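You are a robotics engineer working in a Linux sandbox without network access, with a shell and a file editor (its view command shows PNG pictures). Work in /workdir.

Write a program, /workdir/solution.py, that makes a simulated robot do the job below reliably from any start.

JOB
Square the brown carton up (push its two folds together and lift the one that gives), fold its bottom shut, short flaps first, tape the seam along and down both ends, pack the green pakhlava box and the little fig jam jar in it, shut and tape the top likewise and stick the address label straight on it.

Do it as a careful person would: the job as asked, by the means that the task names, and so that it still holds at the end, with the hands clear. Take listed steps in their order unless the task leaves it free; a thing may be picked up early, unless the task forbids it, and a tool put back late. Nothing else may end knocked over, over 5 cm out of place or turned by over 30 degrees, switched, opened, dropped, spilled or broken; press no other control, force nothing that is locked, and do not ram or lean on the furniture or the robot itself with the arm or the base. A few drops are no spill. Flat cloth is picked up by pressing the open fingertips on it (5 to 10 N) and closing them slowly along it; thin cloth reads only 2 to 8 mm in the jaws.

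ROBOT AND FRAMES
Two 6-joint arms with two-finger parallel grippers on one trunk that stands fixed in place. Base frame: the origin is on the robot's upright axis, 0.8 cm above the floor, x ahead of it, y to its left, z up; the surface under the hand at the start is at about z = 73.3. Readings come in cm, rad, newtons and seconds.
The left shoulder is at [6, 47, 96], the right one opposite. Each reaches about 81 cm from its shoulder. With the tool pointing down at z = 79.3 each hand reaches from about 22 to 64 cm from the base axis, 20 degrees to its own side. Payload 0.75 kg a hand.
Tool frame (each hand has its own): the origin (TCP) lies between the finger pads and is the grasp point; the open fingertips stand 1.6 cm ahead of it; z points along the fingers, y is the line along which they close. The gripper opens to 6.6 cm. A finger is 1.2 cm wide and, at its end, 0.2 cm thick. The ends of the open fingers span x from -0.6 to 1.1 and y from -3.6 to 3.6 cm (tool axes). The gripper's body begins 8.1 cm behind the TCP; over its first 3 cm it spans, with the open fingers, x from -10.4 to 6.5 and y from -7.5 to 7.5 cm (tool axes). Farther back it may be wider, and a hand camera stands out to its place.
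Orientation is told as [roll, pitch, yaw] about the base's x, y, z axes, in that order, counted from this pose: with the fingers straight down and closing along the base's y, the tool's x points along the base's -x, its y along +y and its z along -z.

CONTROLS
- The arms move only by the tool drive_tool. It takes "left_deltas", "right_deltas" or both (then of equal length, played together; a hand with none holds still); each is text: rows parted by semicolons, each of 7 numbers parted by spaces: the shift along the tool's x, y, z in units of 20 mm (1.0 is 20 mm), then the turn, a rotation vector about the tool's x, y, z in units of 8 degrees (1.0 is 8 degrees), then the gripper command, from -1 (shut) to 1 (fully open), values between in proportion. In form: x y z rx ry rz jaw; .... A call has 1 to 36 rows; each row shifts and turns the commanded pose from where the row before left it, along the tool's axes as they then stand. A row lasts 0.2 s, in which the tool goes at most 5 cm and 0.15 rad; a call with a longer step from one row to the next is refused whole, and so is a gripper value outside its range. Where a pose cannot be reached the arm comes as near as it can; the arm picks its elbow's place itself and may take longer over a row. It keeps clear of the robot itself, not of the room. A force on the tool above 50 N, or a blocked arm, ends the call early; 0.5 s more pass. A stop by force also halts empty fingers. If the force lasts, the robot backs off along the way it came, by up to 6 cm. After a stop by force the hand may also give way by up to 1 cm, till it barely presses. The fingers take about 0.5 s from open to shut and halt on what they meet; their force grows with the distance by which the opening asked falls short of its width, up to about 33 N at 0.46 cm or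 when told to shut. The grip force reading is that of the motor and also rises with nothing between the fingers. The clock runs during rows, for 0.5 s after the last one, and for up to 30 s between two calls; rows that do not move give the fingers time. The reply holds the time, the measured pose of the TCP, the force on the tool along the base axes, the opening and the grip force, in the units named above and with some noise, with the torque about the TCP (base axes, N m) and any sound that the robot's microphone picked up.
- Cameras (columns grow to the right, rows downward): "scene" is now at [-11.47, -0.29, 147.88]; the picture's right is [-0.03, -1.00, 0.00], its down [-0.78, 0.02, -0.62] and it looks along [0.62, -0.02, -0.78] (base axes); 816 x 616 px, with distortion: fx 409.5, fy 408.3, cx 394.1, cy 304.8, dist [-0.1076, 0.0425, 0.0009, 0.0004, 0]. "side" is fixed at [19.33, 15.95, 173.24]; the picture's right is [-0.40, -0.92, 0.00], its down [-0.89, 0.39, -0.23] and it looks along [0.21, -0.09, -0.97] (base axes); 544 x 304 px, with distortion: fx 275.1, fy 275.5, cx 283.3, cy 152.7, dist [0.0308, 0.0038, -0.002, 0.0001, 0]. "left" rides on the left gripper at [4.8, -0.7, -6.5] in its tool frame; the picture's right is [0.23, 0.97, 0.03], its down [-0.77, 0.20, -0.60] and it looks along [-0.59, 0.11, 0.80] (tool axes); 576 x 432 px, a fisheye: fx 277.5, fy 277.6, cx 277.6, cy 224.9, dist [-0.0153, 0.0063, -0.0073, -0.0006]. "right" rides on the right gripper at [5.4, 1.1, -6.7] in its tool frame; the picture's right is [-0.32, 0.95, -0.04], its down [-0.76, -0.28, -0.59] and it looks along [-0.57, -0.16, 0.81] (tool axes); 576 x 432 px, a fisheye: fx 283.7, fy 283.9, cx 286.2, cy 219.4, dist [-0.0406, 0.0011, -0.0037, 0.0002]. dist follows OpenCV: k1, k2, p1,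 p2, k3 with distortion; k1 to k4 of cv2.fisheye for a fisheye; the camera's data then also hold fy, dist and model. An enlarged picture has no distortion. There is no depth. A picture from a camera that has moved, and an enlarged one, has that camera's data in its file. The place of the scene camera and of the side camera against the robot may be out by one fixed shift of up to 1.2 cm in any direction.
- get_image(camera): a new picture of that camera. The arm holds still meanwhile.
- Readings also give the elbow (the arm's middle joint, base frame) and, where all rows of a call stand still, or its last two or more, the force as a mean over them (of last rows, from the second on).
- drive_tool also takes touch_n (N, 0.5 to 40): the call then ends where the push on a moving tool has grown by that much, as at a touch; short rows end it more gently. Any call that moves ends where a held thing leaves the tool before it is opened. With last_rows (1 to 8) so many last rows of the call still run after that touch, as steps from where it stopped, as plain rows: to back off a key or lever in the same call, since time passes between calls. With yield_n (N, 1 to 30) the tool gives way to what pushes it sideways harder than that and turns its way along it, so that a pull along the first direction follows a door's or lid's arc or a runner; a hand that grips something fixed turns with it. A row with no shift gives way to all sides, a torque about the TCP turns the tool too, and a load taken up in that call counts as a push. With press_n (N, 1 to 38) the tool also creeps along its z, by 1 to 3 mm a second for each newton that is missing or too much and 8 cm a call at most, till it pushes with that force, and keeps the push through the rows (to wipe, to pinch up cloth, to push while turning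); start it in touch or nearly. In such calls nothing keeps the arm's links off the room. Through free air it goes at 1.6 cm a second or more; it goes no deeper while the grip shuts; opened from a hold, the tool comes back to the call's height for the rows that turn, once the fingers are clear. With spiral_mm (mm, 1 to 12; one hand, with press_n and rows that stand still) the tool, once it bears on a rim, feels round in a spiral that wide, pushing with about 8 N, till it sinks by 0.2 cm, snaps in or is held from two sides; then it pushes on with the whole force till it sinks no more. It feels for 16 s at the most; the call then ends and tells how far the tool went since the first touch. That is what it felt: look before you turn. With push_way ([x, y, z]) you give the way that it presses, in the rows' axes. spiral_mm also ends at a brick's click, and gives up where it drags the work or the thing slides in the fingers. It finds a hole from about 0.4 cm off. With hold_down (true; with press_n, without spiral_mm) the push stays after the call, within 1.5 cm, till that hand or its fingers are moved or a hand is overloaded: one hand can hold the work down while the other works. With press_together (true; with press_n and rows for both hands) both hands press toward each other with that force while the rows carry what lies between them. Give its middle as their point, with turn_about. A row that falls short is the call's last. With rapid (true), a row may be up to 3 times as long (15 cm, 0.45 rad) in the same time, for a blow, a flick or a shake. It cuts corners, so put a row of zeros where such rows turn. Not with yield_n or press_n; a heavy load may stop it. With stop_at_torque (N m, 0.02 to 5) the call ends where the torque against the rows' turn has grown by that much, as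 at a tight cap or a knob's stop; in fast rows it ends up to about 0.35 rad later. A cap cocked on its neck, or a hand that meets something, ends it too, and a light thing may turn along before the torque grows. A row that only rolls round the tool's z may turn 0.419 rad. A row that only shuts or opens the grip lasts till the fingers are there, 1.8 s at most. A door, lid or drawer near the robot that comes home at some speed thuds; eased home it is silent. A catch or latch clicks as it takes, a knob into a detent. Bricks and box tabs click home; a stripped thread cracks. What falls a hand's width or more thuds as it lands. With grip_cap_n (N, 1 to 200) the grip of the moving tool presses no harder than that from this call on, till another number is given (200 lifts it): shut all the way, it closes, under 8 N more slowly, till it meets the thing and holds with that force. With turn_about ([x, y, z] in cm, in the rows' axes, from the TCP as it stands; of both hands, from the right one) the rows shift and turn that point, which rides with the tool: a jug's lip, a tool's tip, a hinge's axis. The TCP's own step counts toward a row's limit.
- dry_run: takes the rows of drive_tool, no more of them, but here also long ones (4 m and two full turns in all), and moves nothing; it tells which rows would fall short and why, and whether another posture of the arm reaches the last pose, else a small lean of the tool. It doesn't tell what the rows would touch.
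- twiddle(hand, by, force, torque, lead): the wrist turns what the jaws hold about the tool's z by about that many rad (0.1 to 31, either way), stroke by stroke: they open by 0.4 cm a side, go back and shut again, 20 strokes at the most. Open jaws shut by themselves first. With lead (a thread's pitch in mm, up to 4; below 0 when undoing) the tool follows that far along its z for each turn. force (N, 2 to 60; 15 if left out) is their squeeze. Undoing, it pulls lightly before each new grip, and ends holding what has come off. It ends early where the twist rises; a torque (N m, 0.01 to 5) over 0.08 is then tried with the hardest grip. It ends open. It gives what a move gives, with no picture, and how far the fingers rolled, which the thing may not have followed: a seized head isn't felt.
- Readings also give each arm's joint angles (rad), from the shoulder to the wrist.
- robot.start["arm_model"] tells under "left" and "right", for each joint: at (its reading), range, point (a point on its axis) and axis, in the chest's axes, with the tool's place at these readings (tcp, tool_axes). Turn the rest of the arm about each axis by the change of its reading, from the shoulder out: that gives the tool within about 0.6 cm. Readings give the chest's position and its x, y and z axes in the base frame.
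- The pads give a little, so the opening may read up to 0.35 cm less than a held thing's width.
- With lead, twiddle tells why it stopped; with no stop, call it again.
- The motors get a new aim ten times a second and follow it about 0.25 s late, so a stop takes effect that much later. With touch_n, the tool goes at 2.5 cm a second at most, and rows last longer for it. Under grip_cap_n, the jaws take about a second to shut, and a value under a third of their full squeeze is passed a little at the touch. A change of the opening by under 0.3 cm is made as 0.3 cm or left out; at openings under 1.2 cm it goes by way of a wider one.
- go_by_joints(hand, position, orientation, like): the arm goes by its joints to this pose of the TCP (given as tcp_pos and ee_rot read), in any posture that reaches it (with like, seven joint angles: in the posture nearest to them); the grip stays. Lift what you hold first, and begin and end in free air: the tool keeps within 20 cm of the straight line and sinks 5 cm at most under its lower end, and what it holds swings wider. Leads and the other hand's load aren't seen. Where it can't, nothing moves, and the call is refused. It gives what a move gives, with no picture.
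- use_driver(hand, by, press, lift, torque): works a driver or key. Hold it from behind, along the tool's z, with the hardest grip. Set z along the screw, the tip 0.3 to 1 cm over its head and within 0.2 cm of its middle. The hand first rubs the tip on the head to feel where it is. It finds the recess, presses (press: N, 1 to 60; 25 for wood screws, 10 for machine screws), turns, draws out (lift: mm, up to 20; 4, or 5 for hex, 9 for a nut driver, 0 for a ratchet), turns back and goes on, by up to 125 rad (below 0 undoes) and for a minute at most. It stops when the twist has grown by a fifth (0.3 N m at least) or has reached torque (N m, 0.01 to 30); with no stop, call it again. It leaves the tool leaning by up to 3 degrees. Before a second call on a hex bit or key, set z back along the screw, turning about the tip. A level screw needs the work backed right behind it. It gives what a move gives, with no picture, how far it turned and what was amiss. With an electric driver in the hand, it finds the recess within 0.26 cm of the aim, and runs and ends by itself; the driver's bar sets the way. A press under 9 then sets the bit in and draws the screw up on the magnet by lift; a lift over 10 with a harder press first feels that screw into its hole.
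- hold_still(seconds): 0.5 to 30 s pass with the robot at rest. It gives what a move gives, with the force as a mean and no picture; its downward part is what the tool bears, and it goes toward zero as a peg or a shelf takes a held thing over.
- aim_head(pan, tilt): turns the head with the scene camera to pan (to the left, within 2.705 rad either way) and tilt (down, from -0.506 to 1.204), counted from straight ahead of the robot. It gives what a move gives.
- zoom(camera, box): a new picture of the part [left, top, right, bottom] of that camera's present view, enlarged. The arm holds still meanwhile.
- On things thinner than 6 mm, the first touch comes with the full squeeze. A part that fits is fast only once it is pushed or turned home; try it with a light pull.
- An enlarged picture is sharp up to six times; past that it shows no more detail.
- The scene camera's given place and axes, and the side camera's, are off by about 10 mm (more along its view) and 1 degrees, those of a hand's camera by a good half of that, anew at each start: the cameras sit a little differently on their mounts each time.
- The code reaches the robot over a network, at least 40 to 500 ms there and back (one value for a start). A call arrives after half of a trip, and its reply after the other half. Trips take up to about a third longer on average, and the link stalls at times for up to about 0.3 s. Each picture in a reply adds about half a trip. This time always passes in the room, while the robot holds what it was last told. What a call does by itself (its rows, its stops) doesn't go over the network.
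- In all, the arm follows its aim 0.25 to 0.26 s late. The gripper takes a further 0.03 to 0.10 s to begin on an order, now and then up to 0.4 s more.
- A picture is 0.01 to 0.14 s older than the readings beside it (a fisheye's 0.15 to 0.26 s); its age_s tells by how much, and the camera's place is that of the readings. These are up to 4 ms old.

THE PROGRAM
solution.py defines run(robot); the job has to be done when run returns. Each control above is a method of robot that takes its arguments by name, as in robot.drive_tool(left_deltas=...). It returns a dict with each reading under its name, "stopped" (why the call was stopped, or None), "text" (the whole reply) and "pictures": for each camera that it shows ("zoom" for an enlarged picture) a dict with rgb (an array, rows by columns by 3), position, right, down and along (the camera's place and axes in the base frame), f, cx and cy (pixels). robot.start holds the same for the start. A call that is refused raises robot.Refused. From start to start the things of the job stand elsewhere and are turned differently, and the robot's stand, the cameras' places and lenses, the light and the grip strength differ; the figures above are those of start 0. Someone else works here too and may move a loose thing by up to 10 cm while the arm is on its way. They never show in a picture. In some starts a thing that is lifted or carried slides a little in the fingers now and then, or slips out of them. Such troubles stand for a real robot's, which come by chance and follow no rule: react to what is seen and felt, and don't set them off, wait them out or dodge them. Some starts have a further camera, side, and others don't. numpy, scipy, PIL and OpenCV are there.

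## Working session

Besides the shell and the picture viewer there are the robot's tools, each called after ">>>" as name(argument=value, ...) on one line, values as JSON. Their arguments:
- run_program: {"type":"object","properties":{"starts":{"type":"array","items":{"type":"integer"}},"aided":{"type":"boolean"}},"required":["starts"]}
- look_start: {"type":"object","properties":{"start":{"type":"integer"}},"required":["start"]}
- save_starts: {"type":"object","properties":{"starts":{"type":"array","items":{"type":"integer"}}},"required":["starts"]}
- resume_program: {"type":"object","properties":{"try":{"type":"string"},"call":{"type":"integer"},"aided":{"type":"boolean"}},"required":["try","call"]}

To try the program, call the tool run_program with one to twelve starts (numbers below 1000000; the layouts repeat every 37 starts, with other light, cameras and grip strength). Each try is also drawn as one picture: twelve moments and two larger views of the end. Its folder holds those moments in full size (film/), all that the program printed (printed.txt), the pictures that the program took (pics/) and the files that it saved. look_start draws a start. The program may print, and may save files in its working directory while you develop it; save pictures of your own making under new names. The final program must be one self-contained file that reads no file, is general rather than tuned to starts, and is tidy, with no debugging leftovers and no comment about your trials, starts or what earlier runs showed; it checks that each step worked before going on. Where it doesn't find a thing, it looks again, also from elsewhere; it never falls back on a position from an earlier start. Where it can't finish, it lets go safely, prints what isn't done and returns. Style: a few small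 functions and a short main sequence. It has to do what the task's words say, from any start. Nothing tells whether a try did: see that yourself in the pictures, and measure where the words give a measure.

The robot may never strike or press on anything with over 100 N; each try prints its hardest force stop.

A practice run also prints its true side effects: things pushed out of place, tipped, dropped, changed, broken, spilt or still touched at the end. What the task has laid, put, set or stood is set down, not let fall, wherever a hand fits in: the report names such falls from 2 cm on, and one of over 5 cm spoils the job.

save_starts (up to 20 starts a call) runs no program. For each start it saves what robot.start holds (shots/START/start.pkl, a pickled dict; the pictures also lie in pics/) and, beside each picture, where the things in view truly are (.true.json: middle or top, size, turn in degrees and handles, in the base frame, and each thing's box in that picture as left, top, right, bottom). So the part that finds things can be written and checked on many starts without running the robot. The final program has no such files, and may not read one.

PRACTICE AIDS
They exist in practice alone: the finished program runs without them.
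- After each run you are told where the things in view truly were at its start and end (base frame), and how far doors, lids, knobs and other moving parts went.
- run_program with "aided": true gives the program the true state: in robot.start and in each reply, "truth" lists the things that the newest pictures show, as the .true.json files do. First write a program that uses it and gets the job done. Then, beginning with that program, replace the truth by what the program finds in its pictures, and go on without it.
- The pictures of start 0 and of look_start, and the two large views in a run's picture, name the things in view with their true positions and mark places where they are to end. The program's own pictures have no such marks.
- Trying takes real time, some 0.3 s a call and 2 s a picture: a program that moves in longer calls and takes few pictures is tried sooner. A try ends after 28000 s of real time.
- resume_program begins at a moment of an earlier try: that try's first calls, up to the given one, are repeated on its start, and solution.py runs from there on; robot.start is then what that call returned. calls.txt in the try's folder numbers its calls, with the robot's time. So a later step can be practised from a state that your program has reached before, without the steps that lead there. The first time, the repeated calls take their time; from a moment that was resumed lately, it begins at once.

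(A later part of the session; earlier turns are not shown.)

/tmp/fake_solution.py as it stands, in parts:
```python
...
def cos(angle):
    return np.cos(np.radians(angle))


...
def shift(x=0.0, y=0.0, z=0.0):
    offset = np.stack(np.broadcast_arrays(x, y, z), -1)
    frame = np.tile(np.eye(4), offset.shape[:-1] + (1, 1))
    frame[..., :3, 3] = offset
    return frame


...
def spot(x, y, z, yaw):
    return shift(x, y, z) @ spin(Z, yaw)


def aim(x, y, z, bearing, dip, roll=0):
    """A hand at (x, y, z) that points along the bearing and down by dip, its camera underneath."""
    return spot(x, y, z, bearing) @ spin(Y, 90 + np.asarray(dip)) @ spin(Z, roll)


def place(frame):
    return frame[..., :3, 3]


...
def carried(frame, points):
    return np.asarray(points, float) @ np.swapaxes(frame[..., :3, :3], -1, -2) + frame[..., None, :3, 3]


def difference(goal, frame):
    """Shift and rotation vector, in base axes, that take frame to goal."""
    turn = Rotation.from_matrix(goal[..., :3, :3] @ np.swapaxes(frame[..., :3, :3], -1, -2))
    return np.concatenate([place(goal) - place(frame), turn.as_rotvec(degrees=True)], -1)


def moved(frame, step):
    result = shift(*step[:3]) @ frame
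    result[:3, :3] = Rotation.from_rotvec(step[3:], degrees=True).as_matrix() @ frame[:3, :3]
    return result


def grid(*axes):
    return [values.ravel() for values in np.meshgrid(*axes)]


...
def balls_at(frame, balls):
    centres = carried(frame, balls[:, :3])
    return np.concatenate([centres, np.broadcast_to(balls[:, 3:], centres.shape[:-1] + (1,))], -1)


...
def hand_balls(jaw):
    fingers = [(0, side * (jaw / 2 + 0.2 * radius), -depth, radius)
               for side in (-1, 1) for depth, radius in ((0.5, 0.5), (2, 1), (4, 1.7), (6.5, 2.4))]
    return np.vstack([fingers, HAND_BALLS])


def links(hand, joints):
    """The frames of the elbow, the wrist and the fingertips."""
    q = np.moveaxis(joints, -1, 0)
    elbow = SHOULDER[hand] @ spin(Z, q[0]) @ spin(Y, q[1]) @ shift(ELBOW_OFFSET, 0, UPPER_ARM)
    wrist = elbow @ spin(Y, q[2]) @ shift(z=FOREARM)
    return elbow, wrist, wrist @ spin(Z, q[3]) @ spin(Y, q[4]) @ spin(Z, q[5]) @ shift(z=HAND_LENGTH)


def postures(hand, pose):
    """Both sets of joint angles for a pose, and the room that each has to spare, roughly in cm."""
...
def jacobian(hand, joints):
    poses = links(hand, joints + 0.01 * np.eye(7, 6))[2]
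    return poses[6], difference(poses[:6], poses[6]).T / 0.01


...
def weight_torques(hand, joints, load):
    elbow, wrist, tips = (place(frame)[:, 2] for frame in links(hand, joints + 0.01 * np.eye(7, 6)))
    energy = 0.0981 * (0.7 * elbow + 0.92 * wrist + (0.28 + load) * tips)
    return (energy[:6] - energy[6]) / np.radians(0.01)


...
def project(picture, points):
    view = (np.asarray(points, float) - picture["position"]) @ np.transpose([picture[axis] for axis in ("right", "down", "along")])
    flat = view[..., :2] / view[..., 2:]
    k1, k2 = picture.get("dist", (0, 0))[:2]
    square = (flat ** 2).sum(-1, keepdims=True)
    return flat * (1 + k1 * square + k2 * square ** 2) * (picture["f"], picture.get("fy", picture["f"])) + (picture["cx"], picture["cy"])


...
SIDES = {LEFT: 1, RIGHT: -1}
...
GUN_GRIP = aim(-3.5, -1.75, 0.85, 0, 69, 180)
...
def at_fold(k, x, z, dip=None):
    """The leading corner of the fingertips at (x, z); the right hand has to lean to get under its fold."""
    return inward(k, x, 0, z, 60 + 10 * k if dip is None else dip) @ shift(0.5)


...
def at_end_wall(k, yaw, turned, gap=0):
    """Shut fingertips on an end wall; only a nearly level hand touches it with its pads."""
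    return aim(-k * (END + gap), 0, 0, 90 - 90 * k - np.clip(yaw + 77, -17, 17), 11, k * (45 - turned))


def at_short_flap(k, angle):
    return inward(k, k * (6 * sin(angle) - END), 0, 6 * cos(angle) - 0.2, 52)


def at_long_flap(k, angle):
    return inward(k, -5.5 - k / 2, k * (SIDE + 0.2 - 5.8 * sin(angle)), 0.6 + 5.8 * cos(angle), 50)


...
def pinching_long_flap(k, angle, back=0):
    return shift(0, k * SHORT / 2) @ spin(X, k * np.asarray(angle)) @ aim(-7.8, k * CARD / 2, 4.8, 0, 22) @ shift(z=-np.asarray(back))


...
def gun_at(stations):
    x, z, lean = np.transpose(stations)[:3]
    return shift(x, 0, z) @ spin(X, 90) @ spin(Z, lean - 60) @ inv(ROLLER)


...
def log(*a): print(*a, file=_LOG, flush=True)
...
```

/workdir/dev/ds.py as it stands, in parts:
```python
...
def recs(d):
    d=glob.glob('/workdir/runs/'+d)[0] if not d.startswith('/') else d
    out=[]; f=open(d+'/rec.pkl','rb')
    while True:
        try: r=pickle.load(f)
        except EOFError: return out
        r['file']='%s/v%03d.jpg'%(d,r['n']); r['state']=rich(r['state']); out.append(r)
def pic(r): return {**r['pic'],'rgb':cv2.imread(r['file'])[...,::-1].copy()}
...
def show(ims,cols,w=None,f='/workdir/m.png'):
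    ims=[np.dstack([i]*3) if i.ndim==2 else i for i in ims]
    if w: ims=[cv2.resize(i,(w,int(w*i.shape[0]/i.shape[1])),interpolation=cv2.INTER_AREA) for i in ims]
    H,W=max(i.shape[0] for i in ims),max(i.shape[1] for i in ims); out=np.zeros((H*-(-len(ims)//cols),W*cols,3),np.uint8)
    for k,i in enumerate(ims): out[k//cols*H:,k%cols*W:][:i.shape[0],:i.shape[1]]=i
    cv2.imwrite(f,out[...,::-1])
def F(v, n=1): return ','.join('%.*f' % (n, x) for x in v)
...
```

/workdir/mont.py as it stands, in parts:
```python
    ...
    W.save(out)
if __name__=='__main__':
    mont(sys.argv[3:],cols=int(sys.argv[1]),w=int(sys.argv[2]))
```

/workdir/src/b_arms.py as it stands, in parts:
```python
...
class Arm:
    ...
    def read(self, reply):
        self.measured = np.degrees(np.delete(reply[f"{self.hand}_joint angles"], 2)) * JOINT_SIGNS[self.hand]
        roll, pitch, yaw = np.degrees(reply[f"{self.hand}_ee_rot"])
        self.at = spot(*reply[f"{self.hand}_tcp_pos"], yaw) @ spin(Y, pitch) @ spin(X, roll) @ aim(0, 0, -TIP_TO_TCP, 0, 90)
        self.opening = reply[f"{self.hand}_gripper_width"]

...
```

>>> run_program(starts=[0,6,9,12], aided=true)

```text
start 0: the program ran to its end; ended at 282 s after 189 calls; force stops 0; side effects: none; picture: runs/057_start0/film.png
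truly, at the start (base frame, cm): brown carton middle [44.0, -7.0, 73.4], turned -80.0 degrees; green pakhlava box middle [37.1, 32.1, 75.0], turned 0.0 degrees; brown carton inside top [39.6, -7.8, 81.1], turned -80.0 degrees; little fig jam jar middle [39.6, 20.7, 75.6], turned -108.0 degrees; address label middle [54.5, 27.6, 80.8], turned -91.0 degrees; label feeder middle [57.1, 27.6, 77.0], turned -91.0 degrees; brown carton left bottom flap middle [35.0, -5.0, 74.1], turned to 0.0 degrees (shut 90.0, open 0.0); brown carton front bottom flap middle [35.2, -8.6, 73.4], turned to 0.0 degrees (shut 90.0, open 0.0); brown carton left wall middle [43.4, -3.6, 74.1], turned to 2.0 degrees (shut 90.0, open 0.0); brown carton back bottom flap middle [37.8, -23.3, 74.3], turned to 0.0 degrees (shut 90.0, open 0.0); brown carton back wall middle [46.6, -21.8, 74.3], turned to 178.0 degrees (shut 90.0, open 0.0); brown carton left top flap middle [51.8, -2.1, 74.1], turned to 0.0 degrees (shut 90.0, open 0.0); brown carton front top flap middle [52.7, -5.5, 73.4], turned to 0.0 degrees (shut 90.0, open 0.0); brown carton back top flap middle [55.3, -20.3, 74.3], turned to 0.0 degrees (shut 90.0, open 0.0); red tape gun middle [48.4, -41.6, 76.1], turned 11.0 degrees
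truly, at the end (base frame, cm): brown carton middle [44.0, -7.0, 73.4], turned -80.0 degrees; green pakhlava box middle [37.1, 32.1, 75.0], turned 0.0 degrees; brown carton inside top [39.6, -7.8, 81.1], turned -80.0 degrees; little fig jam jar middle [39.6, 20.7, 75.6], turned -108.0 degrees; address label middle [54.5, 27.6, 80.8], turned -91.0 degrees; red tape gun middle [48.4, -41.6, 76.1], turned 11.0 degrees; label feeder middle [57.1, 27.6, 77.0], turned -91.0 degrees; brown carton right bottom flap middle [38.8, -26.7, 73.7], turned to -0.0 degrees (shut 90.0, open 0.0); brown carton back bottom flap middle [37.8, -23.3, 74.3], turned to 0.0 degrees (shut 90.0, open 0.0); brown carton right wall middle [47.2, -25.3, 73.7], turned to 2.0 degrees (shut 90.0, open 0.0); brown carton back wall middle [46.6, -21.8, 74.3], turned to 178.0 degrees (shut 90.0, open 0.0); brown carton back top flap middle [55.3, -20.3, 74.3], turned to 0.0 degrees (shut 90.0, open 0.0); brown carton front bottom flap middle [35.2, -8.6, 73.4], turned to 0.0 degrees (shut 90.0, open 0.0)
truly, parts that move: brown carton left bottom flap turns from 90 (shut) to 0 (open) degrees: 0 at the start, 0 to 0 on the way, 0 at the end; brown carton front bottom flap turns from 90 (shut) to 0 (open) degrees: 0 at the start, 0 to 0 on the way, 0 at the end; brown carton left wall turns from 90 (shut) to 0 (open) degrees: 2 at the start, 2 to 2 on the way, 2 at the end; brown carton back bottom flap turns from 90 (shut) to 0 (open) degrees: 0 at the start, 0 to 0 on the way, 0 at the end; brown carton back wall turns from 90 (shut) to 0 (open) degrees: 178 at the start, 178 to 178 on the way, 178 at the end; brown carton left top flap turns from 90 (shut) to 0 (open) degrees: 0 at the start, 0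 to 0 on the way, 0 at the end; brown carton front top flap turns from 90 (shut) to 0 (open) degrees: 0 at the start, 0 to 0 on the way, 0 at the end; brown carton back top flap turns from 90 (shut) to 0 (open) degrees: 0 at the start, 0 to 0 on the way, 0 at the end

start 6: the program ran to its end; ended at 208 s after 187 calls; force stops 0; side effects: none; picture: runs/057_start6/film.png
truly, at the start (base frame, cm): brown carton middle [49.3, -5.6, 73.4], turned -79.0 degrees; green pakhlava box middle [35.5, 30.1, 74.9], turned 38.0 degrees; brown carton inside top [44.9, -6.4, 81.1], turned -79.0 degrees; little fig jam jar middle [38.2, 18.6, 75.6], turned -108.0 degrees; address label middle [54.5, 25.2, 80.8], turned -97.0 degrees; brown carton left bottom flap middle [40.3, -3.8, 74.1], turned to 0.0 degrees (shut 90.0, open 0.0); brown carton front bottom flap middle [40.6, -7.3, 73.4], turned to 0.0 degrees (shut 90.0, open 0.0); label feeder middle [57.1, 24.9, 77.0], turned -97.0 degrees; brown carton back bottom flap middle [43.5, -22.0, 74.3], turned to 0.0 degrees (shut 90.0, open 0.0); brown carton left wall middle [48.7, -2.1, 74.1], turned to 2.0 degrees (shut 90.0, open 0.0); brown carton back wall middle [52.2, -20.3, 74.3], turned to 178.0 degrees (shut 90.0, open 0.0); brown carton left top flap middle [57.0, -0.5, 74.1], turned to 0.0 degrees (shut 90.0, open 0.0); brown carton front top flap middle [58.0, -3.9, 73.4], turned to 0.0 degrees (shut 90.0, open 0.0)
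truly, at the end (base frame, cm): brown carton middle [49.3, -5.6, 73.4], turned -79.0 degrees; green pakhlava box middle [35.5, 30.1, 74.9], turned 38.0 degrees; brown carton inside top [44.9, -6.4, 81.1], turned -79.0 degrees; little fig jam jar middle [38.2, 18.6, 75.6], turned -108.0 degrees; address label middle [54.5, 25.2, 80.8], turned -97.0 degrees; label feeder middle [57.1, 24.9, 77.0], turned -97.0 degrees; brown carton right bottom flap middle [44.5, -25.4, 73.7], turned to -0.0 degrees (shut 90.0, open 0.0); brown carton back bottom flap middle [43.5, -22.0, 74.3], turned to 0.0 degrees (shut 90.0, open 0.0); red tape gun middle [60.3, -45.5, 76.1], turned 17.0 degrees; brown carton back wall middle [52.2, -20.3, 74.3], turned to 178.0 degrees (shut 90.0, open 0.0); brown carton back top flap middle [60.9, -18.6, 74.3], turned to 0.0 degrees (shut 90.0, open 0.0)
truly, parts that move: brown carton left bottom flap turns from 90 (shut) to 0 (open) degrees: 0 at the start, 0 to 0 on the way, 0 at the end; brown carton front bottom flap turns from 90 (shut) to 0 (open) degrees: 0 at the start, 0 to 0 on the way, 0 at the end; brown carton back bottom flap turns from 90 (shut) to 0 (open) degrees: 0 at the start, 0 to 0 on the way, 0 at the end; brown carton left wall turns from 90 (shut) to 0 (open) degrees: 2 at the start, 2 to 2 on the way, 2 at the end; brown carton back wall turns from 90 (shut) to 0 (open) degrees: 178 at the start, 178 to 178 on the way, 178 at the end; brown carton left top flap turns from 90 (shut) to 0 (open) degrees: 0 at the start, 0 to 0 on the way, 0 at the end; brown carton front top flap turns from 90 (shut) to 0 (open) degrees: 0 at the start, 0 to 0 on the way, 0 at the end; brown carton back top flap turns from 90 (shut)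 to 0 (open) degrees: 0 at the start, 0 to 0 on the way, 0 at the end

start 9: the program ran to its end; ended at 243 s after 191 calls; force stops 0; side effects: none; picture: runs/057_start9/film.png
truly, at the start (base frame, cm): brown carton middle [42.7, -6.4, 73.5], turned -105.0 degrees; green pakhlava box middle [35.9, 32.4, 75.0], turned 25.0 degrees; brown carton inside top [38.4, -5.2, 81.2], turned -105.0 degrees; little fig jam jar middle [33.4, 21.2, 75.8], turned -84.0 degrees; address label middle [49.7, 30.7, 80.8], turned -91.0 degrees; label feeder middle [52.3, 30.7, 77.1], turned -91.0 degrees; brown carton left bottom flap middle [35.4, -0.8, 74.1], turned to 0.0 degrees (shut 90.0, open 0.0); brown carton front bottom flap middle [34.1, -4.1, 73.5], turned to 0.0 degrees (shut 90.0, open 0.0); brown carton back bottom flap middle [30.3, -18.6, 74.4], turned to 0.0 degrees (shut 90.0, open 0.0); brown carton left wall middle [43.6, -3.0, 74.1], turned to 2.0 degrees (shut 90.0, open 0.0); brown carton back wall middle [38.8, -20.8, 74.4], turned to 178.0 degrees (shut 90.0, open 0.0); brown carton left top flap middle [51.8, -5.2, 74.1], turned to 0.0 degrees (shut 90.0, open 0.0); brown carton front top flap middle [51.3, -8.7, 73.5], turned to 0.0 degrees (shut 90.0, open 0.0); brown carton back top flap middle [47.4, -23.1, 74.4], turned to 0.0 degrees (shut 90.0, open 0.0)
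truly, at the end (base frame, cm): brown carton middle [42.7, -6.4, 73.5], turned -105.0 degrees; green pakhlava box middle [35.9, 32.4, 75.0], turned 25.0 degrees; brown carton inside top [38.4, -5.2, 81.2], turned -105.0 degrees; little fig jam jar middle [33.4, 21.2, 75.8], turned -84.0 degrees; address label middle [49.7, 30.7, 80.8], turned -91.0 degrees; label feeder middle [52.3, 30.7, 77.1], turned -91.0 degrees; red tape gun middle [47.1, -43.1, 76.2], turned -19.0 degrees; brown carton right top flap middle [46.2, -26.4, 73.8], turned to -0.0 degrees (shut 90.0, open 0.0); brown carton back top flap middle [47.4, -23.1, 74.4], turned to 0.0 degrees (shut 90.0, open 0.0); brown carton back wall middle [38.8, -20.8, 74.4], turned to 178.0 degrees (shut 90.0, open 0.0); brown carton right bottom flap middle [29.7, -22.0, 73.8], turned to -0.0 degrees (shut 90.0, open 0.0); brown carton back bottom flap middle [30.3, -18.6, 74.4], turned to 0.0 degrees (shut 90.0, open 0.0); brown carton left bottom flap middle [35.4, -0.8, 74.1], turned to 0.0 degrees (shut 90.0, open 0.0)
truly, parts that move: brown carton left bottom flap turns from 90 (shut) to 0 (open) degrees: 0 at the start, 0 to 0 on the way, 0 at the end; brown carton front bottom flap turns from 90 (shut) to 0 (open) degrees: 0 at the start, 0 to 0 on the way, 0 at the end; brown carton back bottom flap turns from 90 (shut) to 0 (open) degrees: 0 at the start, 0 to 0 on the way, 0 at the end; brown carton left wall turns from 90 (shut) to 0 (open) degrees: 2 at the start, 2 to 2 on the way, 2 at the end; brown carton back wall turns from 90 (shut) to 0 (open) degrees: 178 at the start, 178 to 178 on the way, 178 at the end; brown carton left top flap turns from 90 (shut) to 0 (open) degrees: 0 at the start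, 0 to 0 on the way, 0 at the end; brown carton front top flap turns from 90 (shut) to 0 (open) degrees: 0 at the start, 0 to 0 on the way, 0 at the end; brown carton back top flap turns from 90 (shut) to 0 (open) degrees: 0 at the start, 0 to 0 on the way, 0 at the end

start 12: the program ran to its end; ended at 259 s after 189 calls; force stops 0; side effects: none; picture: runs/057_start12/film.png
truly, at the start (base frame, cm): brown carton middle [42.4, 1.2, 74.7], turned -101.0 degrees; green pakhlava box middle [36.1, 36.3, 76.1], turned 7.0 degrees; brown carton inside top [38.0, 2.1, 82.3], turned -101.0 degrees; little fig jam jar middle [35.5, 25.6, 77.1], turned -91.0 degrees; address label middle [51.5, 33.2, 82.0], turned -89.0 degrees; label feeder middle [54.1, 33.2, 78.2], turned -89.0 degrees; brown carton front bottom flap middle [33.7, 2.9, 74.7], turned to 0.0 degrees (shut 90.0, open 0.0); brown carton left bottom flap middle [34.7, 6.3, 75.3], turned to 0.0 degrees (shut 90.0, open 0.0); brown carton back bottom flap middle [30.8, -11.8, 75.6], turned to 0.0 degrees (shut 90.0, open 0.0); brown carton left wall middle [43.1, 4.7, 75.3], turned to 2.0 degrees (shut 90.0, open 0.0); brown carton back wall middle [39.5, -13.5, 75.6], turned to 178.0 degrees (shut 90.0, open 0.0); brown carton left top flap middle [51.4, 3.0, 75.3], turned to 0.0 degrees (shut 90.0, open 0.0); brown carton front top flap middle [51.1, -0.5, 74.7], turned to 0.0 degrees (shut 90.0, open 0.0); brown carton back top flap middle [48.2, -15.2, 75.6], turned to 0.0 degrees (shut 90.0, open 0.0)
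truly, at the end (base frame, cm): brown carton middle [42.4, 1.2, 74.7], turned -101.0 degrees; green pakhlava box middle [36.1, 36.3, 76.1], turned 7.0 degrees; brown carton inside top [38.0, 2.1, 82.3], turned -101.0 degrees; little fig jam jar middle [35.5, 25.6, 77.1], turned -91.0 degrees; address label middle [51.5, 33.2, 82.0], turned -89.0 degrees; red tape gun middle [46.2, -35.3, 77.4], turned -7.0 degrees; label feeder middle [54.1, 33.2, 78.2], turned -89.0 degrees; brown carton right top flap middle [47.1, -18.6, 74.9], turned to -0.0 degrees (shut 90.0, open 0.0); brown carton right wall middle [38.8, -16.9, 74.9], turned to 2.0 degrees (shut 90.0, open 0.0); brown carton back top flap middle [48.2, -15.2, 75.6], turned to 0.0 degrees (shut 90.0, open 0.0); brown carton back wall middle [39.5, -13.5, 75.6], turned to 178.0 degrees (shut 90.0, open 0.0); brown carton left bottom flap middle [34.7, 6.3, 75.3], turned to 0.0 degrees (shut 90.0, open 0.0); brown carton right bottom flap middle [30.5, -15.3, 74.9], turned to -0.0 degrees (shut 90.0, open 0.0); brown carton left wall middle [43.1, 4.7, 75.3], turned to 2.0 degrees (shut 90.0, open 0.0); brown carton back bottom flap middle [30.8, -11.8, 75.6], turned to 0.0 degrees (shut 90.0, open 0.0); brown carton front bottom flap middle [33.7, 2.9, 74.7], turned to 0.0 degrees (shut 90.0, open 0.0)
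truly, parts that move: brown carton front bottom flap turns from 90 (shut) to 0 (open) degrees: 0 at the start, 0 to 0 on the way, 0 at the end; brown carton left bottom flap turns from 90 (shut) to 0 (open) degrees: 0 at the start, 0 to 0 on the way, 0 at the end; brown carton back bottom flap turns from 90 (shut) to 0 (open) degrees: 0 at the start, 0 to 0 on the way, 0 at the end; brown carton left wall turns from 90 (shut) to 0 (open) degrees: 2 at the start, 2 to 2 on the way, 2 at the end; brown carton back wall turns from 90 (shut) to 0 (open) degrees: 178 at the start, 178 to 178 on the way, 178 at the end; brown carton left top flap turns from 90 (shut) to 0 (open) degrees: 0 at the start, 0 to 0 on the way, 0 at the end; brown carton front top flap turns from 90 (shut) to 0 (open) degrees: 0 at the start, 0 to 0 on the way, 0 at the end; brown carton back top flap turns from 90 (shut) to 0 (open) degrees: 0 at the start, 0 to 0 on the way, 0 at the end
```

```bash
cd /workdir && grep -h '^SETTLE\|^T ' runs/057*/log.txt | shuf -n 12 --random-source=/bin/ls; grep -hc '^SETTLE' runs/057*/log.txt; grep -h touch_down runs/057_start9/log.txt | head -12 | cut -c1-130
cat > dev/cal.py <<'E'
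exec(open('/workdir/dev/ds.py').read())
def paint(canvas, picture, part, value):
    hull = cv2.convexHull(np.round(project(picture, part) * 16).astype(np.int32))
    cv2.fillConvexPoly(canvas, hull, value, shift=4)
def wedge(depths, extra=0):
    x, y, depth = grid((-1, 1), (-1, 1), depths)
    return np.column_stack([x * (0.55 + 0.33 * depth + extra), y * (0.2 + 0.36 * depth + extra), -depth])
def see_tip(picture, pose):
    value = cv2.GaussianBlur(picture["rgb"], (0, 0), 1).max(2)
    dark = np.float32(value < np.dot(np.percentile(value, [5, 75]), [0.6, 0.4])) * 2 - 1
    template = np.zeros_like(dark)
    paint(template, picture, carried(pose, wedge((-1, 1), 0.8)), -1)
    paint(template, picture, carried(pose, wedge((0, 6))), 0)
    paint(template, picture, carried(pose, wedge((0, 1.5))), 1)
    x, y, w, h = cv2.boundingRect(np.uint8(template != 0))
    template = template[y:y + h, x:x + w]
    template = np.where(template > 0, 0.5 / (template > 0).sum(), 0.5 * template / (template < 0).sum()).astype(np.float32)
    _, score, _, corner = cv2.minMaxLoc(cv2.matchTemplate(dark, template, cv2.TM_CCORR))
    return project(picture, place(pose)) + corner - (x, y), score
if __name__=='__main__':
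    out={}; ims=[]
    for s in (0,6,9,12):
        out[s]=[]
        for r in recs('057_start%d'%s):
            if r['kind'] in('tip','touch'):
                c=pic(r); a=r['state']['arms'][r['hand']]; uv,sc=see_tip(c,a['at'])
                out[s].append(dict(hand=r['hand'],kind=r['kind'],q=a['measured'],at=a['at'],pose=a['pose'],trend=a['trend'],uv=uv,score=sc,pic=r['pic'],table=r['state']['job']['table']))
                if s==9:
                    im=c['rgb'].copy(); d=uv-project(c,place(a['at'])); cv2.polylines(im,[cv2.convexHull((project(c,carried(a['at'],wedge((0,1.5))))+d).astype(np.int32))],True,(0,255,0)); u,v=uv.astype(int)
                    im=np.pad(im,((60,60),(60,60),(0,0)))[v:v+120,u:u+120].copy(); cv2.putText(im,'%.2f'%sc,(0,12),0,.4,(255,255,0)); ims.append(im)
    pickle.dump(out,open('/tmp/cal.pkl','wb')); show(ims,13)
E
python3 dev/cal.py
```

```text
SETTLE right -0.3,-0.6,-0.7,-1.0,0.5,0.1 q 22,25,128,-80,-26,44 m 22,25,128,-80,-27,44
SETTLE right -0.2,-0.2,-0.9,-1.2,0.7,-0.0 q 57,-14,129,17,21,-22 m 56,-15,129,17,21,-22
SETTLE right -0.2,-0.4,-0.8,-1.0,1.0,-0.0 q 29,-1,142,65,22,-94 m 30,-3,142,66,22,-94
SETTLE left 0.1,-0.1,-0.8,0.6,0.8,0.2 q -59,14,98,-11,23,14 m -59,13,99,-10,23,14
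SETTLE left -0.8,-0.0,-0.7,0.4,1.0,-0.2 q -48,51,73,-32,20,44 m -48,50,72,-32,20,43
SETTLE left -0.3,0.1,-0.7,0.5,1.0,0.1 q -63,21,108,-5,16,7 m -63,21,107,-3,16,6
SETTLE left -0.7,-0.1,-0.9,0.3,1.0,0.2 q -45,41,89,-50,17,65 m -44,41,89,-49,17,65
SETTLE right -0.2,-0.3,-0.8,-0.8,0.6,-0.2 q 38,-5,123,44,28,-61 m 38,-6,122,45,28,-61
2
2
2
2
  . 103 touch_down:338 l e=0.1,0.1,0.1 r0 F=2,-2,3 w0.0 r e=-0.0,0.1,0.1 r0 F=-5,-1,4 w0.0
  . 104 touch_down:338 l e=0.1,0.0,0.0 r0 F=2,-1,3 w0.0 r e=0.0,0.1,0.1 r0 F=-4,-2,3 w0.0
  . 105 touch_down:338 l e=0.1,0.1,0.0 r0 F=1,-1,2 w0.0 r e=0.0,0.1,0.1 r0 F=-4,-1,4 w0.0
  . 106 touch_down:338 l e=0.1,0.0,0.1 r0 F=2,-1,3 w0.0 r e=0.0,0.2,0.1 r0 F=-3,-1,3 w0.0
  . 107 touch_down:338 l e=0.1,0.1,0.0 r0 F=1,-1,3 w0.0 r e=0.0,0.2,0.1 r0 F=-3,-2,3 w0.0
  . 108 touch_down:338 l e=0.0,0.1,-0.0 r0 F=-1,-0,3 w0.0 r e=0.0,0.2,0.1 r0 F=-2,-1,3 w0.0
  . 109 touch_down:338 l e=-0.0,0.1,0.1 r0 F=-4,4,6 w0.0 r e=0.0,0.2,0.1 r0 F=-3,-0,3 w0.0
  . 110 touch_down:338 l e=-0.0,0.1,0.4 r0 F=-8,6,11 w0.0 r e=0.0,0.2,0.2 r0 F=-3,0,3 w0.0
  . 111 touch_down:338 l e=-0.0,0.1,0.7 r0 F=-11,9,16 w0.0 r e=0.0,0.2,0.2 r0 F=-3,-2,4 w0.0
  . 112 touch_down:338 r e=0.0,0.2,0.4 r0 F=-7,-3,12 w0.0
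  . 113 touch_down:338 r e=0.1,0.2,0.7 r0 F=-13,-5,26 w0.0
  . 119 touch_down:338 l e=0.1,-0.1,0.0 r0 F=-1,1,3 w0.0 r e=-0.0,0.0,0.1 r0 F=1,0,4 w0.0
```

View /workdir/m.png

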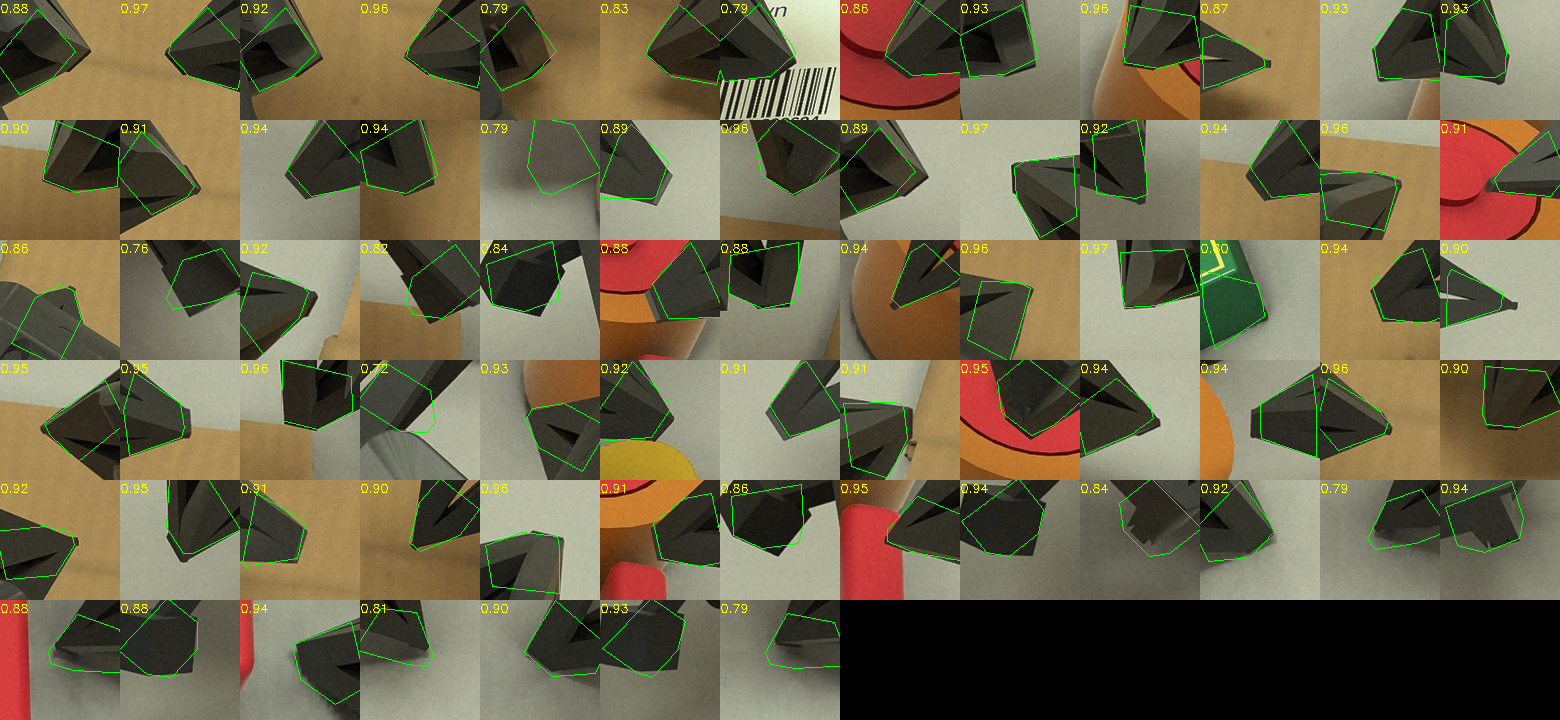

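```bash
cd /workdir && cat > dev/cal.py <<'E'
exec(open('/workdir/dev/ds.py').read())
def paint(canvas, picture, part, value):
    hull = cv2.convexHull(np.round(project(picture, part) * 16).astype(np.int32))
    cv2.fillConvexPoly(canvas, hull, value, shift=4)
def blur(image, sigma): return cv2.GaussianBlur(image, (0, 0), sigma)
SECTIONS = np.array([[(a * x, b * y, -depth) for a in (-1, 1) for b in (-1, 1)] for depth, x, y in ((0, 0.55, 0.15), (0.3, 0.62, 0.2), (5.7, 2.4, 2.25))])
def see_tip(picture, pose):
    dark = -np.log(np.clip(blur(np.float32(picture["rgb"]), 1).max(2), 60, 130))
    fingers = np.zeros_like(dark)
    for part in (SECTIONS[:2], SECTIONS[1:]):
        paint(fingers, picture, carried(pose, np.vstack(part)), 1)
    expected = project(picture, place(pose))
    pixel, found = expected.astype(int), expected.astype(int); scores=[]
    for size, sigma, reach in ((200, 4, 400), (50, 1, 30)):
        template = cv2.getRectSubPix(blur(fingers, sigma) - blur(fingers, 2 * sigma), (size + 1,) * 2, pixel.tolist())
        window = np.outer(*[np.hanning(size + 1)] * 2) ** 0.5
        template = np.float32(template * window); template=np.where(template>0,template/template[template>0].sum(),-template/template[template<0].sum())
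        match = cv2.matchTemplate(cv2.getRectSubPix(dark, (size + reach + 1,) * 2, found.tolist()), template, cv2.TM_CCORR)
        found += np.array(cv2.minMaxLoc(match)[3]) - reach // 2; scores.append(match.max())
    return expected + found - pixel, scores
if __name__=='__main__':
    out={}; ims=[]
    for s in (0,6,9,12):
        out[s]=[]
        for r in recs('057_start%d'%s):
            if r['kind'] in('tip','touch'):
                c=pic(r); a=r['state']['arms'][r['hand']]; uv,sc=see_tip(c,a['at'])
                out[s].append(dict(hand=r['hand'],kind=r['kind'],q=a['measured'],at=a['at'],pose=a['pose'],trend=a['trend'],uv=uv,score=sc,pic=r['pic'],table=r['state']['job']['table']))
                if s==9:
                    im=c['rgb'].copy(); d=uv-project(c,place(a['at'])); cv2.polylines(im,[cv2.convexHull((project(c,carried(a['at'],np.vstack(SECTIONS[:2])))+d).round().astype(np.int32))],True,(0,255,0)); u,v=uv.astype(int)
                    im=np.pad(im,((50,50),(50,50),(0,0)))[v:v+100,u:u+100].copy(); cv2.putText(im,F(sc,2),(0,12),0,.4,(255,255,0)); ims.append(im)
    pickle.dump(out,open('/tmp/cal.pkl','wb')); show(ims,15)
E
python3 dev/cal.py
```

```text
(no output)
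```

View /workdir/m.png

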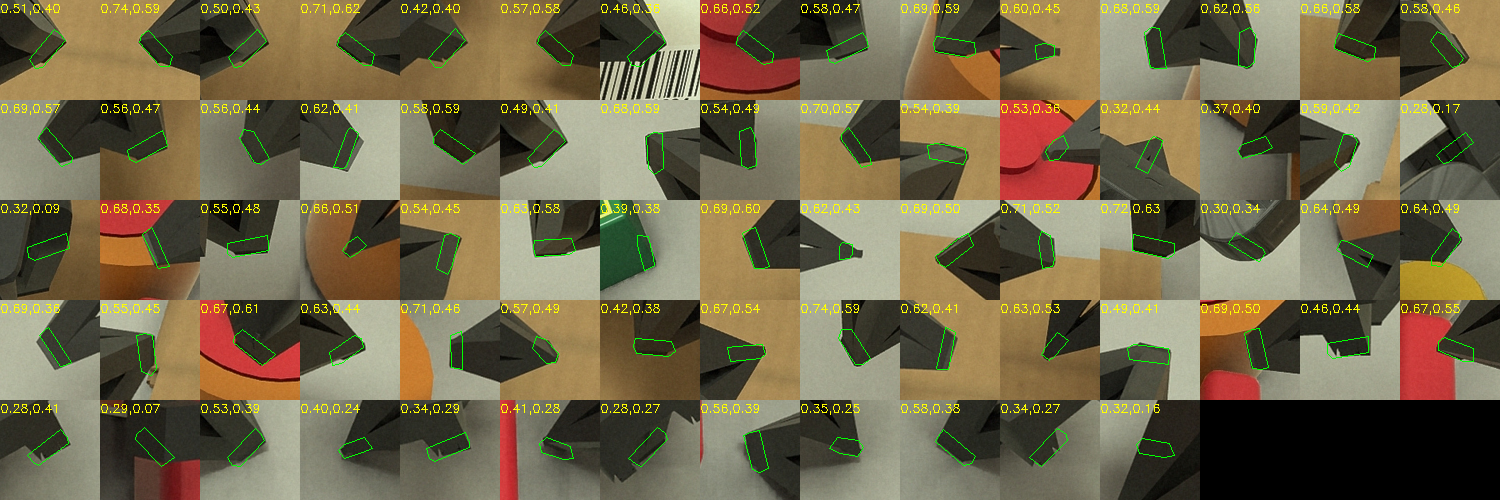

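```bash
cd /workdir && sed -i 's/((0, 0.55, 0.15), (0.3, 0.62, 0.2), (5.7, 2.4, 2.25))/((0, 0.5, 0.1), (0.3, 0.6, 0.11), (5.7, 2.4, 1.9))/' dev/cal.py && python3 dev/cal.py && cat > /tmp/t.py <<'E'
exec(open('/workdir/dev/ds.py').read())
D=pickle.load(open('/tmp/cal.pkl','rb'))
def cam(p,x):
    R=Rotation.from_rotvec(x[3:],degrees=True); return {**p,'position':p['position']+x[:3],**{k:R.apply(p[k]) for k in('right','down','along')}}
C=np.array([(a*.5,b*.15,0) for a in(-1,1) for b in(-1,1)])
for s,obs in D.items():
    obs=[o for o in obs if o['kind']=='touch' or (o['score'][0]>.48 and o['score'][1]>.38)]
    for o in obs:
        o['J']=jacobian(o['hand'],o['q'])[1]; o['g']=weight_torques(o['hand'],o['q'],0)
    def tip(o,x):
        i=6+12*(o['hand']==RIGHT); dq=x[i:i+6]+x[30:36]*o['g']+x[36:42]*o['trend']+x[42:48]*np.tanh(o['g']*10)
        return shift(*x[i+9:i+12])@moved(o['at'],o['J']@dq)@shift(*x[i+6:i+9])
    def res(x):
        r=[];t=[]
        for o in obs:
            T=tip(o,x)
            if o['kind']=='tip': r.append((project(cam(o['pic'],x[:6]),place(T))-o['uv'])/34)
            else: t.append(carried(T,C)[:,2].min()-o['table'])
        return np.array(r),np.array(t)
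    for name,arm,com in (('cam',[0]*12,[0]*18),('joint',[1]*6+[0]*6,[0]*18),('joint+tool',[1]*6+[.3]*3+[0]*3,[0]*18),('+grav',[1]*6+[.3]*3+[0]*3,[.5]*6+[0]*12),('+back',[1]*6+[.3]*3+[0]*3,[.5]*18),('+base',[1]*6+[.3]*3+[.5]*3,[.5]*18)):
        sg=np.array([2,2,2,1.5,1.5,1.5]+arm*2+com,float); act=sg>0
        def full(y): x=np.zeros(48); x[act]=y*sg[act]; return x
        def f(y):
            r,t=res(full(y)); r=np.r_[r.ravel(),t]/.06; return np.r_[r/(1+(r/3)**2)**.25,y]
        x=full(least_squares(f,np.zeros(act.sum()),max_nfev=15).x); r,t=res(x)
        print(s,name,len(r),'pix med/90 %.2f %.2f touch %.2f+-%.2f'%(*np.percentile(norm(r,axis=1),[50,90]),t.mean(),t.std()),*(['cam',x[:6],'\n   L',x[6:15],'R',x[18:27],'\n   g',x[30:36],'fr',x[36:42],'sg',x[42:]] if name in('+back',) else []))
E
python3 /tmp/t.py
```

```text
0 cam 52 pix med/90 0.43 0.89 touch 0.25+-0.30
0 joint 52 pix med/90 0.13 0.32 touch 0.02+-0.05
0 joint+tool 52 pix med/90 0.05 0.11 touch 0.01+-0.02
0 +grav 52 pix med/90 0.04 0.09 touch 0.01+-0.04
0 +back 52 pix med/90 0.04 0.09 touch 0.01+-0.03 cam [ 0.93 -0.33 -1.2  -0.18  0.89 -0.32] 
   L [-0.81 -0.02  0.06  1.31 -2.11 -0.01  0.37 -0.    0.03] R [ 0.3   0.28 -0.24 -1.92  0.44 -0.    0.34  0.    0.04] 
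   g [-0.    0.01  0.06 -0.2   0.25  0.  ] fr [ 0.01 -0.01  0.03  0.01 -0.    0.11] sg [ 0.   -0.06  0.04  0.14 -0.03  0.  ]
0 +base 52 pix med/90 0.04 0.08 touch 0.00+-0.02
6 cam 55 pix med/90 0.44 1.13 touch 0.26+-0.58
6 joint 55 pix med/90 0.13 0.30 touch 0.15+-0.53
6 joint+tool 55 pix med/90 0.05 0.10 touch 0.16+-0.53
6 +grav 55 pix med/90 0.05 0.09 touch 0.16+-0.53
6 +back 55 pix med/90 0.04 0.08 touch 0.16+-0.54 cam [-0.57 -0.18 -0.85  1.04  1.45  0.16] 
   L [ 0.97 -0.04 -0.01 -0.38  3.77 -0.02  0.36 -0.01 -0.12] R [ 0.87  0.22 -0.07  0.22 -0.43 -0.    0.33  0.04 -0.09] 
   g [-0.    0.02 -0.05 -0.43  0.41 -0.  ] fr [ 0.    0.02  0.04  0.01  0.01 -0.12] sg [ 0.   -0.04  0.02  0.02 -0.07  0.  ]
6 +base 55 pix med/90 0.04 0.08 touch 0.15+-0.54
9 cam 49 pix med/90 0.69 1.45 touch 0.30+-0.51
9 joint 49 pix med/90 0.12 0.34 touch 0.01+-0.10
9 joint+tool 49 pix med/90 0.06 0.12 touch -0.01+-0.05
9 +grav 49 pix med/90 0.05 0.13 touch -0.00+-0.05
9 +back 49 pix med/90 0.05 0.12 touch -0.00+-0.05 cam [-0.07 -1.13  0.35 -0.24  0.35  1.05] 
   L [-0.87  0.01 -0.16  4.82  1.8  -0.02  0.38  0.02 -0.09] R [ 1.43 -0.11  0.01 -0.88 -2.79 -0.01  0.3   0.01 -0.1 ] 
   g [-0.   -0.04  0.03  0.56 -0.09  0.  ] fr [ 0.02 -0.04 -0.04  0.05 -0.06 -0.08] sg [-0.    0.03 -0.25 -0.17  0.06  0.  ]
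9 +base 49 pix med/90 0.05 0.10 touch 0.00+-0.03
12 cam 45 pix med/90 0.38 0.76 touch 0.00+-0.21
12 joint 45 pix med/90 0.12 0.26 touch 0.00+-0.07
12 joint+tool 45 pix med/90 0.04 0.10 touch -0.00+-0.03
12 +grav 45 pix med/90 0.03 0.10 touch -0.00+-0.03
12 +back 45 pix med/90 0.03 0.10 touch -0.00+-0.03 cam [-0.74  0.78 -1.56  1.12  0.17  0.15] 
   L [-0.55 -0.07  0.07  0.07  0.33  0.01  0.36 -0.02 -0.05] R [-0.67  0.05 -0.01  0.86  2.87 -0.07  0.3   0.02 -0.11] 
   g [ 0.   -0.   -0.03 -0.13 -0.14 -0.  ] fr [-0.01 -0.    0.   -0.01  0.02  0.03] sg [ 0.    0.   -0.01 -0.08 -0.05  0.  ]
12 +base 45 pix med/90 0.04 0.09 touch -0.00+-0.03
```

```bash
cd /workdir
cat > dev/design.py <<'E'
exec(open('/workdir/dev/ds.py').read())
rng=np.random.default_rng(int(sys.argv[1])); n=60000; U=lambda a,b,s=1:np.round(rng.uniform(a,b,n)/s)*s
W=recs('057_start9')[0]['pic']; W={k:v for k,v in W.items() if k not in('dist','fy')}; eye=W['position']
V=np.column_stack([U(18,52),U(5,22),U(88,122),U(0,150,5),U(-10,85,5),U(-90,90,5)])
def poses(V,k): return aim(V[...,0],k*V[...,1]-10,V[...,2],-k*V[...,3],V[...,4],k*V[...,5])
ok=np.ones(n,bool)
for h,k in SIDES.items():
    P=poses(V,k); p=place(P); ray=(p-eye)/norm(p-eye,axis=1)[:,None]; B=balls_at(P,hand_balls(6.6)); q,rm=postures(h,P)
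    ok&=(rm[0]>4)&(q[0][:,4]>20)&(abs(q[0][:,3])<130)&((B[...,2]-B[...,3]).min(1)>87)&((B[...,0]+B[...,3]).max(1)<56)
    ok&=(abs((ray*P[:,:3,2]).sum(1))<cos(52))&(abs((ray*P[:,:3,1]).sum(1))<cos(55))&((k*(B[...,1]+10)-B[...,3]).min(1)>3)
    f=B[:,[0,1,4,5],:3]; g=eye+(f-eye)*((74-eye[2])/(f[...,2]-eye[2]))[...,None]
    ok&=(g[...,0].min(1)>36)&(g[...,0].max(1)<62)&(g[...,1].max(1)<9)
V=V[ok][:1500]; print(ok.sum())
def cam(x):
    R=Rotation.from_rotvec(x[3:],degrees=True); return {**W,'position':eye+x[:3],**{k:R.apply(W[k]) for k in('right','down','along')}}
def rows(h,P,pts):
    q,rm=postures(h,P); q=q[0 if rm[0]>0 else rm.argmax()]; T=links(h,q+.01*np.eye(7,6))[2]; X_=carried(T,pts); sc=(X_[6,0]-eye)@W['along']/W['f']
    u=project(W,X_); J=np.zeros((len(pts)*2,19)); i=6+6*(h==RIGHT); J[:,i:i+6]=((u[:6]-u[6])/.01*sc).reshape(6,-1).T
    J[:,:6]=np.array([(project(CAMS[j],X_[6])-u[6]).ravel()/.01*sc for j in range(6)]).T
    z=np.zeros(19); z[i:i+6]=(X_[:6,0,2]-X_[6,0,2])/.01; z[18]=-1
    return J,z
CAMS=[cam(.01*np.eye(6)[j]) for j in range(6)]
S=spot(40,-12,74,-57); fl=spot(42,-12,74,-85); E=[]
for h,k in SIDES.items():
    L=[fl@at_fold(k,-k*18.5,0),S@shift(z=8)@at_end_wall(k,-57,0),S@shift(z=18)@at_short_flap(k,60),S@shift(z=10)@at_long_flap(k,80)]
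    L+=[S@shift(z=10)@pinching_long_flap(1,0),aim(35,32,76,0,87),aim(35,20,77,-30,63),aim(48,28,82,-60,22,-90),aim(30,3,77,-57,87)] if k>0 else [spot(50,-48,74,10)@GUN_GRIP,*(S@shift(z=14)@gun_at([(10,0,-25),(-12,-3,31)])@GUN_GRIP)]
    for P in L: J,z=rows(h,P,[(0,0,0)]); E.append(np.vstack([J,z]))
E=np.array(E); Q=np.einsum('nij,nik->jk',E,E)/len(E)
Js=np.array([np.vstack([rows(h,poses(v,k),[(0,-3.4,0),(0,3.4,0)])[0] for h,k in SIDES.items()]) for v in V])/.06
I=np.einsum('nij,nik->njk',Js,Js); z=rows(LEFT,fl@at_fold(1,-20,0),[(0,0,0)])[1]/.05
H0=np.diag(1/np.array([1.5]*3+[1.2]*3+[1,.2,.2,2.5,2.5,2.5]*2+[2])**2)+np.outer(z,z)
cost=lambda H:np.einsum('...ij,ji->...',inv(H),Q)
for m in (6,8):
    sel=list(rng.integers(0,len(V),m))
    for it in range(4*m): j=it%m; sel[j]=cost(H0+I[sel].sum(0)-I[sel[j]]+I).argmin()
    H=H0+I[sel].sum(0); print(m,cost(H)**.5,np.sqrt(np.diag(inv(H)))); print(np.sqrt(np.einsum('nij,jk,nik->n',E,inv(H),E))); print(V[sel].astype(int).tolist())
E
python3 dev/design.py 0
```

```text
281
6 0.12445464436281281 [0.1  0.11 0.13 0.11 0.08 0.12 0.09 0.12 0.14 0.08 0.09 0.51 0.13 0.11 0.14 0.09 0.09 0.57 0.11]
[0.08 0.09 0.08 0.08 0.08 0.13 0.11 0.14 0.09 0.13 0.14 0.13 0.13 0.17 0.16 0.18]
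[[41, 14, 89, 90, 30, 15], [25, 5, 107, 40, 0, 70], [20, 11, 106, 120, 5, 20], [39, 7, 89, 100, 50, 45], [18, 7, 112, 95, 45, 10], [27, 11, 91, 145, 65, 25]]
8 0.11159139249100827 [0.09 0.1  0.12 0.11 0.08 0.1  0.08 0.12 0.13 0.06 0.09 0.45 0.11 0.1  0.1  0.07 0.09 0.5  0.11]
[0.08 0.08 0.07 0.07 0.07 0.13 0.1  0.12 0.09 0.12 0.12 0.12 0.12 0.15 0.14 0.16]
[[41, 14, 89, 90, 30, 15], [32, 6, 89, 105, 55, 20], [31, 8, 93, 20, 0, 25], [41, 14, 89, 90, 30, 15], [20, 11, 106, 120, 5, 20], [19, 11, 107, 95, 55, 20], [25, 5, 107, 40, 0, 70], [20, 11, 106, 120, 5, 20]]
```

```bash
cd /workdir && cat > /tmp/t.py <<'E'
exec(open('/workdir/dev/ds.py').read())
D=pickle.load(open('/tmp/cal.pkl','rb'))
for s,obs in D.items():
    e=np.array([difference(inv(o['at'])@links(o['hand'],o['q'])[2],np.eye(4)) for o in obs]); print(s,e.mean(0),e.std(0))
print(np.radians(obs[0]['q']).tolist(), obs[0]['pic']['right'].tolist())
E
python3 /tmp/t.py
```

```text
0 [ 0.01  0.   -0.01  0.    0.05  0.01] [0.03 0.03 0.02 0.06 0.06 0.07]
6 [ 0.01 -0.   -0.    0.    0.05 -0.  ] [0.03 0.03 0.03 0.06 0.05 0.08]
9 [ 0.   -0.   -0.01  0.    0.04 -0.  ] [0.03 0.03 0.02 0.06 0.05 0.07]
12 [ 0.01  0.   -0.   -0.01  0.05  0.  ] [0.04 0.03 0.03 0.05 0.06 0.06]
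[-1.094, 0.068, 1.885, -0.054, 0.398, 0.091] [-0.1006, -0.9949, 0.0]
```

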